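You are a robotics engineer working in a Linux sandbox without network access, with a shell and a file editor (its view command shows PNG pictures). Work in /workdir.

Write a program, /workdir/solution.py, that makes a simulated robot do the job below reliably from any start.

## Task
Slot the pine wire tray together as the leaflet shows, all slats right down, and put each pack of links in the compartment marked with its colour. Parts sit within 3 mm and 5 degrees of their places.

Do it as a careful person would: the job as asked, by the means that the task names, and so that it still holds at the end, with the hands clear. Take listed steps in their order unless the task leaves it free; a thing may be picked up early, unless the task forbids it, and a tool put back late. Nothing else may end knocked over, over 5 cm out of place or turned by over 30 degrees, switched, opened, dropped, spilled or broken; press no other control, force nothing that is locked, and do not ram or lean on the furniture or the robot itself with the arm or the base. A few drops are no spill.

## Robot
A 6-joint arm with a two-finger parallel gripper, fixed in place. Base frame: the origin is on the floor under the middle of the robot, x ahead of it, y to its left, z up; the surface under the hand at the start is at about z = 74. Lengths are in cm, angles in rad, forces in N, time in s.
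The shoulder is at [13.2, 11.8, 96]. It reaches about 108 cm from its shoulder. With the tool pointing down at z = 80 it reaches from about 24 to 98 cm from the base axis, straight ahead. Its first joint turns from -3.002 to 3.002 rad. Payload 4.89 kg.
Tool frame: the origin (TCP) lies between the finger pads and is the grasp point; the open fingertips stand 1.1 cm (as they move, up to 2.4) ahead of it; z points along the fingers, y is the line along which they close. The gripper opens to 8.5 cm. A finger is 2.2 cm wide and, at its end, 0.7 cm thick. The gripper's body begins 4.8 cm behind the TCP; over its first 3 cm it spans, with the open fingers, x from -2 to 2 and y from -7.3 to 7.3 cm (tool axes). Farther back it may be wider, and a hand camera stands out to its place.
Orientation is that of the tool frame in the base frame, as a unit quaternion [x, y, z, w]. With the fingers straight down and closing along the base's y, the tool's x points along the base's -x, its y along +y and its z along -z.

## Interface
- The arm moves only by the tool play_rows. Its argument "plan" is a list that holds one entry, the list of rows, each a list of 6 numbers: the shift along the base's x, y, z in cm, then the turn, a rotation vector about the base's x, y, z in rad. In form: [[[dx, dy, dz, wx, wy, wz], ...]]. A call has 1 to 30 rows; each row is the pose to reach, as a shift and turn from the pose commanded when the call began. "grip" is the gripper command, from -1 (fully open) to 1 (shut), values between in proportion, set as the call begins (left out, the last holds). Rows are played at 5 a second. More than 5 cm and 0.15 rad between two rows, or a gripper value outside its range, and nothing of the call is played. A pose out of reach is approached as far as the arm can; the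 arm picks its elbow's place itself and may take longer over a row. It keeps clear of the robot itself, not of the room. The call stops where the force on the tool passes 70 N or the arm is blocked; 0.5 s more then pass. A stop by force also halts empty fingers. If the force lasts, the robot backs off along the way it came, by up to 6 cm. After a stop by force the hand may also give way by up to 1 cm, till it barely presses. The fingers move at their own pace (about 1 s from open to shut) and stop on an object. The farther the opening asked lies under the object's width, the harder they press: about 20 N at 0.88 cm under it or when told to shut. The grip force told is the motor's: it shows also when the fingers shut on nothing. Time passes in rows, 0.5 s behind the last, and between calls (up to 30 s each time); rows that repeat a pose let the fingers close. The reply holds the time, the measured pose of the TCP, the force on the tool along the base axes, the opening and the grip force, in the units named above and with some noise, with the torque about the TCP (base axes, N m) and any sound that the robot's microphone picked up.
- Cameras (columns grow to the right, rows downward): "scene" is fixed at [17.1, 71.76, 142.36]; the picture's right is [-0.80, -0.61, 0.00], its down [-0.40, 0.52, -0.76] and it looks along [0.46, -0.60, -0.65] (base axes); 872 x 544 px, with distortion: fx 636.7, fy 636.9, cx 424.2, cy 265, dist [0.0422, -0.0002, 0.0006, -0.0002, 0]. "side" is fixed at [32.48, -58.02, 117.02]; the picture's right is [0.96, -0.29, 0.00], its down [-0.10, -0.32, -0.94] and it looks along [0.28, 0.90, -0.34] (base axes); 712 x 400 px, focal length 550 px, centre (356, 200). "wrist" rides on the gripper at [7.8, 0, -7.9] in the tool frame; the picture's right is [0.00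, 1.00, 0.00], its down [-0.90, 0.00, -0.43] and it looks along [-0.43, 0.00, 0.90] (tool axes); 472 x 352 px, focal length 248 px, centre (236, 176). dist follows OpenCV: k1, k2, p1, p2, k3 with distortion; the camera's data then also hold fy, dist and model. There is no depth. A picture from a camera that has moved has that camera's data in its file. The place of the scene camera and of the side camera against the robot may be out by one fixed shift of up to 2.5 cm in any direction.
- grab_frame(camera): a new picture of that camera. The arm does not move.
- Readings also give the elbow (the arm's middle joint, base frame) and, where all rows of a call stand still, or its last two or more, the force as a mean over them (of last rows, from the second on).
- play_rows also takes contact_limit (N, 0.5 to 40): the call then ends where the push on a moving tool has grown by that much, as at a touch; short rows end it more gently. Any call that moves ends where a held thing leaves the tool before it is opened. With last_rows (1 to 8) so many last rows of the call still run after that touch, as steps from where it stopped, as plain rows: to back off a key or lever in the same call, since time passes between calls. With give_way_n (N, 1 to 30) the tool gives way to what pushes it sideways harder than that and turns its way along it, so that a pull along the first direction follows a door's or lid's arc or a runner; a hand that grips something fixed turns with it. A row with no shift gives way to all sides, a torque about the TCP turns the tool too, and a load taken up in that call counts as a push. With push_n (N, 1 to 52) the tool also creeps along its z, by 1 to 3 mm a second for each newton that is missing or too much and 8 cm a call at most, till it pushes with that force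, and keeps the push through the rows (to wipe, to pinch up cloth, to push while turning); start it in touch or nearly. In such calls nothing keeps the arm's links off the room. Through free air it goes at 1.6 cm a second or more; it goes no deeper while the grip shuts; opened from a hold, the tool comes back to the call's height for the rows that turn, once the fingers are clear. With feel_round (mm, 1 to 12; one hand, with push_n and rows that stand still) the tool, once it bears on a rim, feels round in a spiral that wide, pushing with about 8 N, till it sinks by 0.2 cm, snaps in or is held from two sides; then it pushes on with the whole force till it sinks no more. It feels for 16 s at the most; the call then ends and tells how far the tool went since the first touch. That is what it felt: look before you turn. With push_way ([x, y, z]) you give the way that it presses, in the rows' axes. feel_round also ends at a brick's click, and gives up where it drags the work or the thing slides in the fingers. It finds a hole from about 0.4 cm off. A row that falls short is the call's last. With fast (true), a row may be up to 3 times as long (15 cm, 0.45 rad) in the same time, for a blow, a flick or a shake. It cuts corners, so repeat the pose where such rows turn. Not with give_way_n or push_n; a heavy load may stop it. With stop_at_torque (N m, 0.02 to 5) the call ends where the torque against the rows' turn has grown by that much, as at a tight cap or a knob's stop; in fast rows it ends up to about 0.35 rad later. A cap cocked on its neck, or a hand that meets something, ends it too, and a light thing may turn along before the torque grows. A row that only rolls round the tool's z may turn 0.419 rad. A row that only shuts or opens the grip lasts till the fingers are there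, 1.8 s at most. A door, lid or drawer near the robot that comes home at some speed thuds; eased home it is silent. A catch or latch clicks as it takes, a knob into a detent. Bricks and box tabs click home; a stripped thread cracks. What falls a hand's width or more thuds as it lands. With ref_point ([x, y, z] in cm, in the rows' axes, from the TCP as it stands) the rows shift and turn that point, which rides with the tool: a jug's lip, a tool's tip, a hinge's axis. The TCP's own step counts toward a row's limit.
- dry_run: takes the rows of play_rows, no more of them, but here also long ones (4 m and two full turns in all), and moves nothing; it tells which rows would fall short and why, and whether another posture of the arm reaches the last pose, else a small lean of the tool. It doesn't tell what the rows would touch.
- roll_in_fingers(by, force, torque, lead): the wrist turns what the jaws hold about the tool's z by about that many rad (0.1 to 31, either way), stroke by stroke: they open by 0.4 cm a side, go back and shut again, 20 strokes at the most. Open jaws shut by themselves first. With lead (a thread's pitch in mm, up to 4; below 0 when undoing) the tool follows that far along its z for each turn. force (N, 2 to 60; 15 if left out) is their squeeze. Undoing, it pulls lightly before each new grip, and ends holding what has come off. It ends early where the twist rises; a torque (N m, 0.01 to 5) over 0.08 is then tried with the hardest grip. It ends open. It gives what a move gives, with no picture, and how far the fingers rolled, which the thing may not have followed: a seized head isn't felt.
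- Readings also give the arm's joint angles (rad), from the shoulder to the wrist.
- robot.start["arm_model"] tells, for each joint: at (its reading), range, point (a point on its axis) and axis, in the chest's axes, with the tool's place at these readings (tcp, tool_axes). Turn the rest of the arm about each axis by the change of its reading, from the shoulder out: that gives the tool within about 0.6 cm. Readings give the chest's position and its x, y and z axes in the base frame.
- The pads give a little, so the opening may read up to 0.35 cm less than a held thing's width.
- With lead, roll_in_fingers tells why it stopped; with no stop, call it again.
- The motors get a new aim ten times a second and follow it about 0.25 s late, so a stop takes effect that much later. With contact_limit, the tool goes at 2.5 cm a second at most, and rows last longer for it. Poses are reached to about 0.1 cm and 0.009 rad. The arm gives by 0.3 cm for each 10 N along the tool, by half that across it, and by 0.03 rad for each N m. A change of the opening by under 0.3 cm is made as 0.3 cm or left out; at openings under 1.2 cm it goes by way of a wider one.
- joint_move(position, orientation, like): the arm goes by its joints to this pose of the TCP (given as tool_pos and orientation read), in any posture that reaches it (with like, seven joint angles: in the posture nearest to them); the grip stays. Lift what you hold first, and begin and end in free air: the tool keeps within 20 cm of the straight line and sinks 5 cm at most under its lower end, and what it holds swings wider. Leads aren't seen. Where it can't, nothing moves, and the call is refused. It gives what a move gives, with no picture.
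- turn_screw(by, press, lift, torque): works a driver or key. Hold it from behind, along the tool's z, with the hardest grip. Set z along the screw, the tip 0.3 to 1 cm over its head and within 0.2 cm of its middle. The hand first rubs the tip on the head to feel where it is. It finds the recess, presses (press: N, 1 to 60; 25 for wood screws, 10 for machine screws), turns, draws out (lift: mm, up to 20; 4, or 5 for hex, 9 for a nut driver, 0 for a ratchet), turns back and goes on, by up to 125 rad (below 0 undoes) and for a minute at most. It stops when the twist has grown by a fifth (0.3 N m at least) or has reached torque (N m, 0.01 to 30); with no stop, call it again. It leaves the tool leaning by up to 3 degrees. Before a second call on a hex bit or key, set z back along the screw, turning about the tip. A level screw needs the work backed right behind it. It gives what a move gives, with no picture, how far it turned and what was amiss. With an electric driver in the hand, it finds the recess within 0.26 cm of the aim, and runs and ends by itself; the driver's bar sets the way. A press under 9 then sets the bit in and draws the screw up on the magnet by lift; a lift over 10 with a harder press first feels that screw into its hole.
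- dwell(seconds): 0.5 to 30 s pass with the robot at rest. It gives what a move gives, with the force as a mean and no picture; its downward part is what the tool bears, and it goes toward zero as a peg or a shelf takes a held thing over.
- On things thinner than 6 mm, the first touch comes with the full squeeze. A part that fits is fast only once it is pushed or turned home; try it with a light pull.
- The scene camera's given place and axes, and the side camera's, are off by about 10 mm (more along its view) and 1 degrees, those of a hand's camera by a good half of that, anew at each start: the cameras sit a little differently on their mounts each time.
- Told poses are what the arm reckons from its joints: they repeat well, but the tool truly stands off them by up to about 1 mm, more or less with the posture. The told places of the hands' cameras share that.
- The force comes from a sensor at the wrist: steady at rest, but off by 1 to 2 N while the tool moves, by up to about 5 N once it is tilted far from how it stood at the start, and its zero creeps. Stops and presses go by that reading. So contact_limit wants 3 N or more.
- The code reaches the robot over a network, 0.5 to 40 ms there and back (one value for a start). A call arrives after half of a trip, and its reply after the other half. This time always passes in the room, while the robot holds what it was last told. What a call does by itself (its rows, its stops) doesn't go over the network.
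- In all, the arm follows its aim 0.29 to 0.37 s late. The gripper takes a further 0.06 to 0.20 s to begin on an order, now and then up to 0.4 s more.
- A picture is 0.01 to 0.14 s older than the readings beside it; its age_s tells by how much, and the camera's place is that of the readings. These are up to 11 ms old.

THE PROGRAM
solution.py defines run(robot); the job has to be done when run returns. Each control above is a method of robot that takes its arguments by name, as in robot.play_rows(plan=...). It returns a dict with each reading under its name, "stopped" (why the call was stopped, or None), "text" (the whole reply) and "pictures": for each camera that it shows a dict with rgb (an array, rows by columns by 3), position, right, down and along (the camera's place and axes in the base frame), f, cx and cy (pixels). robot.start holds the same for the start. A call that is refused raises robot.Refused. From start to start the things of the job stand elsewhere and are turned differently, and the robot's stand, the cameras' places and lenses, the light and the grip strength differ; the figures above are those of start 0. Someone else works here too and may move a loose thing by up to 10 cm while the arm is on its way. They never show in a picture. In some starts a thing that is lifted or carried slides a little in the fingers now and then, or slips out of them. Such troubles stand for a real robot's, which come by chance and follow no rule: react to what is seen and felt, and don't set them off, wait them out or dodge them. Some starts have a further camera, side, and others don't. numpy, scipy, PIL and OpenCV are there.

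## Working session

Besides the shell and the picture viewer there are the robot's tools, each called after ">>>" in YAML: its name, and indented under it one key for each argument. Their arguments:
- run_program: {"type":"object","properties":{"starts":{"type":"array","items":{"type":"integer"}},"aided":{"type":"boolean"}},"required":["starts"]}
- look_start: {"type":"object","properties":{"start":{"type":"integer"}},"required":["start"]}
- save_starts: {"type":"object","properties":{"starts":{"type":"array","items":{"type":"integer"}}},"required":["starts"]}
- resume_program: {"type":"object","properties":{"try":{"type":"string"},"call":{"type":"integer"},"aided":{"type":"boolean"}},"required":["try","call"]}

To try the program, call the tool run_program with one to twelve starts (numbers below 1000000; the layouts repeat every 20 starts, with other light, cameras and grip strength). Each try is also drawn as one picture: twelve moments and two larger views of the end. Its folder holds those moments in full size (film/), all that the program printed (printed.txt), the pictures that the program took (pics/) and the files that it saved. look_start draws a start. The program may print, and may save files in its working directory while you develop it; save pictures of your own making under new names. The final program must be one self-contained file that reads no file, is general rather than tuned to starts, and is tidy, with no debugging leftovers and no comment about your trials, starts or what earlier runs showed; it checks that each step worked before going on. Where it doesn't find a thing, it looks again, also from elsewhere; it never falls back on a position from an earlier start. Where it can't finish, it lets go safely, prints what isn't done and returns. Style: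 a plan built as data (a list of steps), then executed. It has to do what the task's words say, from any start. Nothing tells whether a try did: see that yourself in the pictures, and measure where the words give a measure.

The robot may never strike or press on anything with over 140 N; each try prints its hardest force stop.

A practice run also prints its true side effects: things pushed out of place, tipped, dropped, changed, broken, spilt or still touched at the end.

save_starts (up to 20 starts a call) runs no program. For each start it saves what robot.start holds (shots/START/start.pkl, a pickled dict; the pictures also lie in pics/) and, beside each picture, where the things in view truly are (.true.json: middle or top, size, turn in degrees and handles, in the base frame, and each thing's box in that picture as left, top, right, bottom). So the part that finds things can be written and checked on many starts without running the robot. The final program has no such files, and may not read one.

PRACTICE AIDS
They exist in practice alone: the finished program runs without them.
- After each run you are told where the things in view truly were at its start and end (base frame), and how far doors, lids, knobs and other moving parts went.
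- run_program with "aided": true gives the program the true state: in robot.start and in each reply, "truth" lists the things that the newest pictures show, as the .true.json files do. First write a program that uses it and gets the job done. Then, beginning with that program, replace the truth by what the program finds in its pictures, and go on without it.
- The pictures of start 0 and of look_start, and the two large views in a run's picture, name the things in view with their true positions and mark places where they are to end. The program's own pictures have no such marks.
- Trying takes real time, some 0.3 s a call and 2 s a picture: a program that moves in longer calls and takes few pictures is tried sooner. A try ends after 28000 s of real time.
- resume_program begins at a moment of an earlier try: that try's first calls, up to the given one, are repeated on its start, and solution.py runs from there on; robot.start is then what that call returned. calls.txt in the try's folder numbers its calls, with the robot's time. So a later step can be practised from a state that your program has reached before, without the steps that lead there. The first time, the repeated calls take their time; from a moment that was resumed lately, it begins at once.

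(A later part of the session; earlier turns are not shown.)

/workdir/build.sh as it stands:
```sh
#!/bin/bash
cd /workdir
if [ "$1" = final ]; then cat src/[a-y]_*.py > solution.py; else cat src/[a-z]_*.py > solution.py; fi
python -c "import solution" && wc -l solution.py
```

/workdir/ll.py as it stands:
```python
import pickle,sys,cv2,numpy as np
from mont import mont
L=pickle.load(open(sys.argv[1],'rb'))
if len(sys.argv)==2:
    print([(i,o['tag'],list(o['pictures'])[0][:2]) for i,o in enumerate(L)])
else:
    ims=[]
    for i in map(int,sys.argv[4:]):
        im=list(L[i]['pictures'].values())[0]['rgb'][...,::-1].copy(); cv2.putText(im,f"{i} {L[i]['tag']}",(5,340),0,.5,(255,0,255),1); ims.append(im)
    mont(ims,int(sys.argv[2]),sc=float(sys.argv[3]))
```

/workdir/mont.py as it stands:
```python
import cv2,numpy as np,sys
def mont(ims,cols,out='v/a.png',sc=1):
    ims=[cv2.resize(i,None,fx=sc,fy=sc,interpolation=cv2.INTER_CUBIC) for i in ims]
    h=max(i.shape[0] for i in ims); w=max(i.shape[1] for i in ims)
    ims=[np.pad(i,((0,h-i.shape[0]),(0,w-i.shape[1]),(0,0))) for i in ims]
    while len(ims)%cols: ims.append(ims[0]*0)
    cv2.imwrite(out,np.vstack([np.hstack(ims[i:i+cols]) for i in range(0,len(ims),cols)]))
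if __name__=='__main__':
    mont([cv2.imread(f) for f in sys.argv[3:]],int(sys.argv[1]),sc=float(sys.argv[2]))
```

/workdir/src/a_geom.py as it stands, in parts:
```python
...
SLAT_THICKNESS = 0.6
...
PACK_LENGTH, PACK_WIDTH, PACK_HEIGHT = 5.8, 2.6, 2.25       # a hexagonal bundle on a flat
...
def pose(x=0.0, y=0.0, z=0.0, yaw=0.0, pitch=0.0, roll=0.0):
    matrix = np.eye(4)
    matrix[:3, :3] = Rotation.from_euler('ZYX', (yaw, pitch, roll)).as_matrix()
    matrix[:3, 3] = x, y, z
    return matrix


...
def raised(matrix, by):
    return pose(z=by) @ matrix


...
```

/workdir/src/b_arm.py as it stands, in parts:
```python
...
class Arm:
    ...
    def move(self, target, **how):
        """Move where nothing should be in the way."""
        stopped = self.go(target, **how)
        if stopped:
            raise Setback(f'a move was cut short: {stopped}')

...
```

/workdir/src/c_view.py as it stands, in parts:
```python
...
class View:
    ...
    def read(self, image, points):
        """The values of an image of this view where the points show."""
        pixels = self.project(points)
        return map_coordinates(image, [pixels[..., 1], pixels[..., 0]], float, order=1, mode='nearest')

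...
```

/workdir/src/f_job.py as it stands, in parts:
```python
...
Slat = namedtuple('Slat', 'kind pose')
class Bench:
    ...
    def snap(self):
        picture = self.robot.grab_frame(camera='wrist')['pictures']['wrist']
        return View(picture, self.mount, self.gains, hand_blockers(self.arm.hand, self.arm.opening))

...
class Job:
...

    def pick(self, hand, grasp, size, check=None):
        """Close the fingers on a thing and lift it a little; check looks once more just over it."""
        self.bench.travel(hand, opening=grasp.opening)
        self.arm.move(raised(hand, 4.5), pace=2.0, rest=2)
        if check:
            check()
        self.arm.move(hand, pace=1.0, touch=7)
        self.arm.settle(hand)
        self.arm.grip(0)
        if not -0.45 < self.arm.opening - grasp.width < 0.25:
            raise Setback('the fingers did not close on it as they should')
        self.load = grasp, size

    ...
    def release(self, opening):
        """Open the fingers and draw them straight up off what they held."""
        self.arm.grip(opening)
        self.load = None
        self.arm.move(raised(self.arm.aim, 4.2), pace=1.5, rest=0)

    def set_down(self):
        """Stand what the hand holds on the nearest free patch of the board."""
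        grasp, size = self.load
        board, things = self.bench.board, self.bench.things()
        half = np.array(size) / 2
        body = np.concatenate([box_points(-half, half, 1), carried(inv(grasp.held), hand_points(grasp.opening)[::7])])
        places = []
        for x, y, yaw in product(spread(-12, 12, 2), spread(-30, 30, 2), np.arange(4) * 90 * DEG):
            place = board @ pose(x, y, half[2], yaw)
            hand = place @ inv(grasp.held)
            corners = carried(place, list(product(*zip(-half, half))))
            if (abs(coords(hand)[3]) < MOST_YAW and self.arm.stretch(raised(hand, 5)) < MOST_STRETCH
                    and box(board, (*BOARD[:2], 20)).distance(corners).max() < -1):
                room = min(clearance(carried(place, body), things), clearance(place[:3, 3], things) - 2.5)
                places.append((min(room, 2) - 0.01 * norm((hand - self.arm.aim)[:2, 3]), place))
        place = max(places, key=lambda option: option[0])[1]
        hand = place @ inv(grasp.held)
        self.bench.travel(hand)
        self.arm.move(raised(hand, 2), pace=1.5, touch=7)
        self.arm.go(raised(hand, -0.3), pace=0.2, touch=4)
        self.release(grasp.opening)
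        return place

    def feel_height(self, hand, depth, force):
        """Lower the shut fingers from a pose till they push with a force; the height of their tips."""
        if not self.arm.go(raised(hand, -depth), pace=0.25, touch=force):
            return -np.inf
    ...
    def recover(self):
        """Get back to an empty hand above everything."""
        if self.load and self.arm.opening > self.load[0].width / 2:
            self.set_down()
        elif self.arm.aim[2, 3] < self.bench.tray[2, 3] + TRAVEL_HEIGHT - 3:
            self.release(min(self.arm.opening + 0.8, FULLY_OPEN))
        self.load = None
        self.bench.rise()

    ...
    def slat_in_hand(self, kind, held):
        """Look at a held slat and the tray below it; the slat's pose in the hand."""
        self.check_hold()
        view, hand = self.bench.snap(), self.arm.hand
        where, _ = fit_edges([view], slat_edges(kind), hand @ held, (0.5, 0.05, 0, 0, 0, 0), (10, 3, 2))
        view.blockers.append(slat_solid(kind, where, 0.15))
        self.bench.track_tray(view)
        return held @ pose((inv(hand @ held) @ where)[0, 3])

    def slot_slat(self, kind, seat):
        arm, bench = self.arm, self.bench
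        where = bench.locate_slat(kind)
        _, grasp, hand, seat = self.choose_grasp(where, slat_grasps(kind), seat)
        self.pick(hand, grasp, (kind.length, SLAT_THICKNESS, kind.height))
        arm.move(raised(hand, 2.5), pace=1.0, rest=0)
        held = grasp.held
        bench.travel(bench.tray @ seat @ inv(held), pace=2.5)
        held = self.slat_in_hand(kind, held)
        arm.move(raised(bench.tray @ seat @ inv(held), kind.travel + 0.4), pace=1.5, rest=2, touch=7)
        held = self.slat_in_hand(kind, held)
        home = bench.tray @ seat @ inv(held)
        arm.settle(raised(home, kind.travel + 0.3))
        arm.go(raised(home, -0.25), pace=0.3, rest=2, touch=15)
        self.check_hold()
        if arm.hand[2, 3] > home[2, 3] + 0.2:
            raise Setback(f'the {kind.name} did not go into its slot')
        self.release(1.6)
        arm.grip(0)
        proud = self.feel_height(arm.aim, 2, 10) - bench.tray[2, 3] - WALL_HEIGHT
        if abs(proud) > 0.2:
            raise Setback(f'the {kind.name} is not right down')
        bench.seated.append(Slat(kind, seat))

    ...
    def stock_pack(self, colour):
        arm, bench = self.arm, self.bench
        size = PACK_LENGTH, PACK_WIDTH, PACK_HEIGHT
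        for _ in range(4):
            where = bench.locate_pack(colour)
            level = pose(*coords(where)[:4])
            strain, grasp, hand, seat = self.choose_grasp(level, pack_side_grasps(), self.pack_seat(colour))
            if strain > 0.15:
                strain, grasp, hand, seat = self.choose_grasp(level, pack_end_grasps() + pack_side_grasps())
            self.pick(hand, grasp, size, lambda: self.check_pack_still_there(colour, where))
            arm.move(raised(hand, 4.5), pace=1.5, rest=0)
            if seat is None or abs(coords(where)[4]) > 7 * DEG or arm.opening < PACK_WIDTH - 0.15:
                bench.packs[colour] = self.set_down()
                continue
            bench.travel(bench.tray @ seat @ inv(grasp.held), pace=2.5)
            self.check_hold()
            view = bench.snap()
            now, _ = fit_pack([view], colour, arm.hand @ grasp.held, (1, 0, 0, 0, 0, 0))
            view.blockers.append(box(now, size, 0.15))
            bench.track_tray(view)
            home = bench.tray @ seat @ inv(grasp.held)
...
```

```bash
cd /workdir && cut -c1-190 runs/009_start8/out.txt | grep -v "fit_edges\|fit_pack" | sed -n '1,14p'; echo ...; awk '/>> slot_slat/{f=1} f' runs/009_start8/out.txt | cut -c1-170 | sed -n '1,52p'
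```

```text
>> find_kit
>> find_plate
      #1 pic 0 scene TRUTH yellow link pack [65.1, 20.3, 75.1] yaw -106.0 tilt 0 inhand [ 28.37  -8.2  -30.26]
   = spot_plate <87.38 27.50 76.67|0.0 0.0 0.0>
      #2 t=3.8 <82.38 27.49 100.38|0.1 0.0 0.0> F[-0.2, 0.1, 0.5] M[-0.03, -0.03, 0.0] w8.5 {'grip': -1.0} 
      #3 pic 1 wrist TRUTH black link pack [72.5, 28.5, 76.1] yaw 0.0 tilt 0 inhand [ -9.88   1.03 -24.28]
   = spot_plate <87.62 25.97 77.02|0.9 0.0 0.0>
      #4 t=5.9 <83.83 25.90 88.04|0.1 0.2 0.0> F[0.2, 0.4, 0.2] M[-0.04, 0.01, 0.0] w0.0 {'grip': 1.0} 
      #5 t=9.1 <83.84 25.94 82.42|0.1 0.2 0.0> F[-0.2, 0.3, 0.4] M[-0.04, -0.03, 0.01] w0.0 {'contact_limit': 7} 
>> feel_height <83.82 25.97 82.44|0.0 0.0 0.0> 5 4
      #6 t=13.1 <83.86 25.95 78.81|0.1 0.2 0.0> F[0.0, -0.1, 0.6] M[0.01, -0.01, 0.0] w0.0 {'contact_limit': 4} stopped in row 18: the force on the tool changed by as much 
      #7 t=14.2 <83.78 26.01 82.45|0.1 -0.3 -0.1> F[0.2, -0.4, -0.6] M[0.04, 0.02, -0.01] w0.0 {} 
   = feel_height 76.38
>> calibrate_camera
...
>> slot_slat long slat <7.60 0.00 2.10|90.0 0.0 0.0>
>> locate_slat long slat
      #32 t=71.5 <83.23 45.37 88.94|-0.1 -0.3 0.1> F[-0.1, 0.3, 0.3] M[-0.05, -0.02, 0.01] w8.5 {'grip': -1.0} 
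      #33 pic 13 wrist TRUTH long notched slat [84.5, 46.0, 77.9] yaw 0.0 tilt 0 inhand [  1.2    0.61 -11.05]
   = fit_edges (<84.52 46.05 77.88|-0.0 0.0 0.0> 0.65)
   = locate_slat <84.52 46.05 77.88|-0.0 0.0 0.0>
>> choose_grasp <84.52 46.05 77.88|-0.0 0.0 0.0> (..) <7.60 0.00 2.10|90.0 0.0 0.0>
   = choose_grasp (0.29 (<0.73 0.00 -2.39|0.0 20.0 0.0> 0.60 1.80) <83.02 46.05 79.88|-0.0 -20.0 0.0> <7.60 0.00 2.10|90.0 0.0 0.0>)
>> pick <83.02 46.05 79.88|-0.0 -20.0 0.0> (<0.73 0.00 -2.39|0.0 20.0 0.0> 0.60 1.80) (25.40 0.60 5.80)
      #34 t=73.4 <82.96 46.04 87.46|-0.0 -20.4 0.1> F[-0.3, 0.5, -1.0] M[-0.09, -0.07, -0.01] w1.85 {'grip': 0.58} 
      #35 t=74.9 <82.93 46.04 84.40|-0.0 -20.3 0.1> F[-0.5, -0.1, -1.2] M[0.0, -0.11, 0.02] w1.85 {} 
      #36 t=77.6 <82.98 46.04 79.90|-0.0 -20.4 0.1> F[-0.3, 0.8, -1.5] M[-0.12, -0.09, -0.02] w1.85 {'contact_limit': 7} 
      #37 t=78.9 <82.99 46.05 79.89|0.2 -19.9 -0.3> F[-0.2, 1.2, -1.8] M[-0.18, -0.09, -0.04] w1.85 {} 
      #38 t=81.0 <82.98 46.07 79.89|-0.3 -19.9 -0.1> F[-0.4, 1.1, -1.3] M[-0.12, -0.09, -0.01] w0.59 {'grip': 1.0} 
      #39 t=82.3 <82.98 46.07 82.32|-0.3 -19.9 -0.1> F[-0.1, 0.5, -1.5] M[-0.1, -0.05, -0.01] w0.59 {} 
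      #40 t=83.6 <83.02 46.11 87.34|-0.3 -19.9 -0.1> F[-0.2, 0.8, -1.6] M[-0.14, -0.06, -0.04] w0.59 {} 
      #41 t=87.3 <94.77 24.36 87.35|89.8 -19.8 -0.0> F[0.2, -0.3, -0.7] M[0.05, 0.03, 0.01] w0.59 {} 
>> slat_in_hand long slat <0.73 0.00 -2.39|0.0 20.0 0.0>
      #42 pic 14 wrist TRUTH long notched slat [94.8, 25.8, 85.3] yaw 90.0 tilt 0 inhand [ 0.66 -0.02 -2.42]
   = fit_edges (<94.78 25.53 85.35|89.7 0.2 -0.0> 0.72)
   = fit_edges (<87.98 26.12 76.38|0.0 0.0 0.0> 0.84)
   = slat_in_hand <0.42 0.00 -2.28|0.0 20.0 0.0>
      #43 t=90.8 <95.55 25.00 81.71|89.8 -19.8 -0.0> F[0.7, -0.3, -0.7] M[0.05, 0.09, 0.03] w0.59 {'contact_limit': 7} 
>> slat_in_hand long slat <0.42 0.00 -2.28|0.0 20.0 0.0>
      #44 pic 15 wrist TRUTH long notched slat [95.6, 26.4, 79.7] yaw 90.0 tilt 0 inhand [ 0.64 -0.04 -2.37]
   = fit_edges (<95.58 26.21 79.71|89.7 0.2 -0.0> 0.59)
   = fit_edges (<87.99 26.10 76.38|0.0 0.0 0.0> 0.79)
   = slat_in_hand <0.46 0.00 -2.29|0.0 20.0 0.0>
      #45 t=92.2 <95.66 24.84 81.57|89.8 -19.8 -0.0> F[0.6, -0.1, -0.7] M[0.02, 0.07, 0.04] w0.59 {} 
      #46 t=94.3 <95.66 24.81 80.87|90.1 -20.9 -0.0> F[-3.6, -0.6, 10.7] M[0.48, 0.17, -0.1] w0.59 {'contact_limit': 15} 
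!! slot_slat the long slat did not go into its slot
>> recover
>> set_down
      #47 t=96.8 <94.78 24.64 87.30|90.3 -20.0 0.0> F[0.6, -1.1, -0.8] M[0.14, 0.07, 0.03] w0.59 {} 
      #48 t=100.5 <84.83 44.02 87.37|0.2 -20.0 -0.0> F[-0.1, 0.4, -1.9] M[-0.07, -0.06, -0.01] w0.59 {} 
      #49 t=103.6 <84.86 44.01 81.88|0.4 -20.0 -0.1> F[-0.2, 0.9, -0.8] M[-0.14, -0.02, -0.02] w0.59 {'contact_limit': 7} 
      #50 t=106.7 <84.87 43.97 79.93|0.2 -19.5 0.1> F[-0.1, 0.7, -1.4] M[-0.12, -0.05, -0.02] w0.59 {'contact_limit': 4} stopped in row 13: the force on the tool changed 
>> release 1.80
      #51 t=108.8 <84.88 43.97 79.97|0.2 -19.5 0.1> F[-0.6, 1.1, -1.1] M[-0.17, -0.12, -0.05] w1.78 {'grip': 0.58} 
      #52 t=110.1 <84.90 43.99 84.23|0.2 -19.5 0.1> F[-0.6, 0.5, -1.1] M[-0.08, -0.12, -0.03] w1.78 {} 
   = set_down <86.30 44.05 77.88|0.2 0.0 0.0>
      #53 t=111.2 <84.90 43.98 87.40|0.2 -19.5 0.1> F[-0.5, 0.8, -1.6] M[-0.14, -0.11, -0.04] w1.78 {} 
>> slot_slat long slat <7.60 0.00 2.10|90.0 0.0 0.0>
>> locate_slat long slat
      #54 t=112.9 <81.35 48.53 88.94|0.3 -0.2 -0.1> F[0.5, -0.7, 0.1] M[0.1, 0.07, 0.01] w8.5 {'grip': -1.0} 
      #55 pic 16 wrist TRUTH long notched slat [84.5, 50.5, 77.9] yaw 0.0 tilt 0 inhand [  3.12   1.97 -11.05]
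   = fit_edges (<84.43 50.55 77.88|-0.0 0.0 0.0> 0.86)
   = locate_slat <84.43 50.55 77.88|-0.0 0.0 0.0>
>> choose_grasp <84.43 50.55 77.88|-0.0 0.0 0.0> (..) <7.60 0.00 2.10|90.0 0.0 0.0>
   = choose_grasp (0.29 (<0.73 0.00 -2.39|0.0 20.0 0.0> 0.60 1.80) <82.93 50.55 79.88|-0.0 -20.0 0.0> <7.60 0.00 2.10|90.0 0.0 0.0>)
>> pick <82.93 50.55 79.88|-0.0 -20.0 0.0> (<0.73 0.00 -2.39|0.0 20.0 0.0> 0.60 1.80) (25.40 0.60 5.80)
      #56 t=114.8 <82.92 50.56 87.40|0.0 -20.0 -0.1> F[-0.3, 0.3, -0.5] M[-0.07, -0.05, 0.0] w1.75 {'grip': 0.58} 
```

```bash
cd /workdir && python ll.py runs/009_start8/log.pkl 3 1.3 13 14 15
```

```text
(no output)
```

View /workdir/v/a.png

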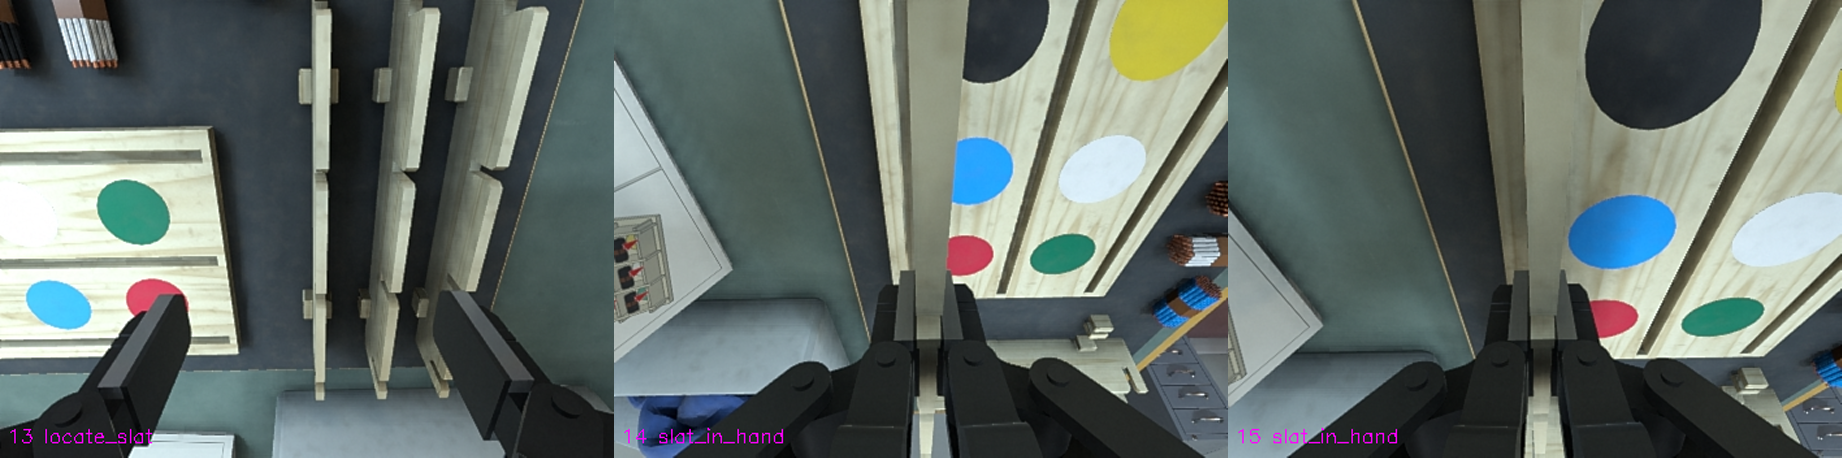

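```bash
cd /workdir && python - <<'E'
s=open('src/f_job.py').read()
def rep(a,b,n=1):
    global s
    assert a in s,a
    s=s.replace(a,b) if n==0 else s.replace(a,b,n)
rep('''        return held @ pose((inv(hand @ held) @ where)[0, 3])
''','''        return held
''')
rep('''        arm.move(raised(hand, 2.5), pace=1.0, rest=0)
''','''        bench.snap()
        arm.move(raised(hand, 2.5), pace=1.0, rest=0)
''')
rep("self.pick(hand, grasp, (kind.length, SLAT_THICKNESS, kind.height))","self.pick(hand, grasp, kind)")
rep("self.pick(hand, grasp, size, lambda","self.pick(hand, grasp, colour, lambda")
rep("def pick(self, hand, grasp, size, check=None)","def pick(self, hand, grasp, thing, check=None)")
rep("self.load = grasp, size","self.load = grasp, thing")
rep("""        grasp, size = self.load
""","""        grasp, thing = self.load
        size = (PACK_LENGTH, PACK_WIDTH, PACK_HEIGHT) if thing in self.bench.dots else (thing.length, SLAT_THICKNESS, thing.height)
""")
rep("""        self.release(grasp.opening)
        return place
""","""        self.release(grasp.opening)
        if thing in self.bench.dots:
            self.bench.packs[thing] = place
        else:
            self.bench.loose.append(Slat(thing, place))
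""")
rep("bench.packs[colour] = self.set_down()","self.set_down()")
open('src/f_job.py','w').write(s)
E
./build.sh; grep -n "fit_pack\|choose_grasp (\|feel_height [0-9]\|>> stock\|>> set_down\|>> pack_in" runs/009_start0/out.txt | cut -c1-150 | tail -42
```

```text
1068 solution.py
417:>> stock_pack yellow
423:   = fit_pack yellow (<52.51 13.58 75.96|0.2 3.8 0.0> 0.93)
424:   = fit_pack red (<52.52 18.57 76.04|-0.1 -0.9 -0.0> 0.97)
425:   = fit_pack green (<52.49 8.53 76.03|-1.5 5.5 -0.0> 0.93)
428:   = choose_grasp (0.00 (<0.00 0.00 -1.95|0.0 0.0 0.0> 2.60 3.60) <52.51 13.58 77.91|0.2 0.0 0.0> <-3.80 -7.60 1.12|-90.0 0.0 0.0>)
434:   = fit_pack yellow (<52.54 13.55 75.95|0.8 3.8 0.0> 0.92)
442:   = fit_pack yellow (<64.26 13.25 85.44|-89.0 -0.2 -0.0> 0.18)
450:>> pack_in_place yellow
455:   = fit_pack yellow (<64.34 13.48 77.53|91.0 0.0 0.0> 0.85)
457:>> stock_pack red
463:   = fit_pack red (<52.56 18.55 76.00|0.2 -0.5 -0.0> 0.97)
466:   = choose_grasp (0.00 (<0.00 0.00 -1.95|0.0 0.0 0.0> 2.60 3.60) <52.56 18.55 77.95|0.2 0.0 0.0> <3.80 7.60 1.12|-90.0 0.0 0.0>)
472:   = fit_pack red (<52.60 18.56 76.00|0.5 -0.5 -0.0> 0.97)
480:   = fit_pack red (<71.65 28.68 85.43|-89.0 0.2 0.3> 0.58)
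488:>> pack_in_place red
493:   = fit_pack red (<71.85 28.72 77.53|89.9 0.0 0.0> 0.96)
495:>> stock_pack green
501:   = fit_pack green (<52.51 8.53 75.97|0.0 4.0 0.0> 0.91)
504:   = choose_grasp (0.00 (<0.00 0.00 -1.95|0.0 0.0 0.0> 2.60 3.60) <52.51 8.53 77.92|0.0 0.0 0.0> <-3.80 7.60 1.12|-90.0 0.0 0.0>)
510:   = fit_pack green (<52.54 8.55 75.97|0.4 4.0 0.0> 0.91)
518:   = fit_pack green (<64.17 28.50 85.38|-89.4 -0.0 0.2> 0.07)
526:>> pack_in_place green
531:   = fit_pack green (<64.21 28.63 77.53|90.4 0.0 0.0> 0.86)
533:>> stock_pack black
539:   = fit_pack black (<45.08 23.18 75.00|69.9 3.9 0.0> 0.84)
542:   = choose_grasp (0.02 (<0.80 0.00 -2.02|0.0 5.0 0.0> 2.60 3.60) <44.75 22.27 76.94|69.9 -5.0 0.0> <3.80 -7.60 1.12|90.0 0.0 0.0>)
549:   = fit_pack black (<45.07 23.25 74.99|71.8 3.9 0.1> 0.78)
557:   = fit_pack black (<71.93 13.72 85.40|90.2 0.1 -0.2> 0.00)
565:>> pack_in_place black
571:   = fit_pack black (<71.81 13.52 77.53|91.0 0.0 0.0> 0.90)
573:>> stock_pack blue
579:   = fit_pack blue (<46.59 30.69 75.01|-90.7 4.3 0.0> 0.94)
582:   = choose_grasp (0.61 (<0.00 0.00 -1.95|0.0 0.0 0.0> 2.60 3.60) <46.59 30.69 76.96|89.3 0.0 0.0> <3.80 0.00 1.12|90.0 0.0 0.0>)
584:   = choose_grasp (0.00 (<0.00 -0.00 -1.36|-90.0 0.0 0.0> 5.80 7.00) <46.59 30.69 76.36|-0.7 0.0 0.0> None)
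590:   = fit_pack blue (<46.63 30.71 75.01|-88.6 4.3 0.2> 0.95)
595:>> set_down
610:   = fit_pack blue (<52.65 31.10 76.09|-90.3 4.0 0.0> 0.94)
613:   = choose_grasp (0.00 (<0.00 0.00 -1.95|0.0 0.0 0.0> 2.60 3.60) <52.65 31.10 78.04|89.7 0.0 0.0> <3.80 0.00 1.12|90.0 0.0 0.0>)
620:   = fit_pack blue (<52.62 31.13 76.09|-89.8 4.0 0.0> 0.91)
628:   = fit_pack blue (<71.75 21.02 85.41|90.6 0.2 0.2> 0.63)
636:>> pack_in_place blue
642:   = fit_pack blue (<71.90 21.01 77.53|90.8 0.0 0.0> 0.92)
```

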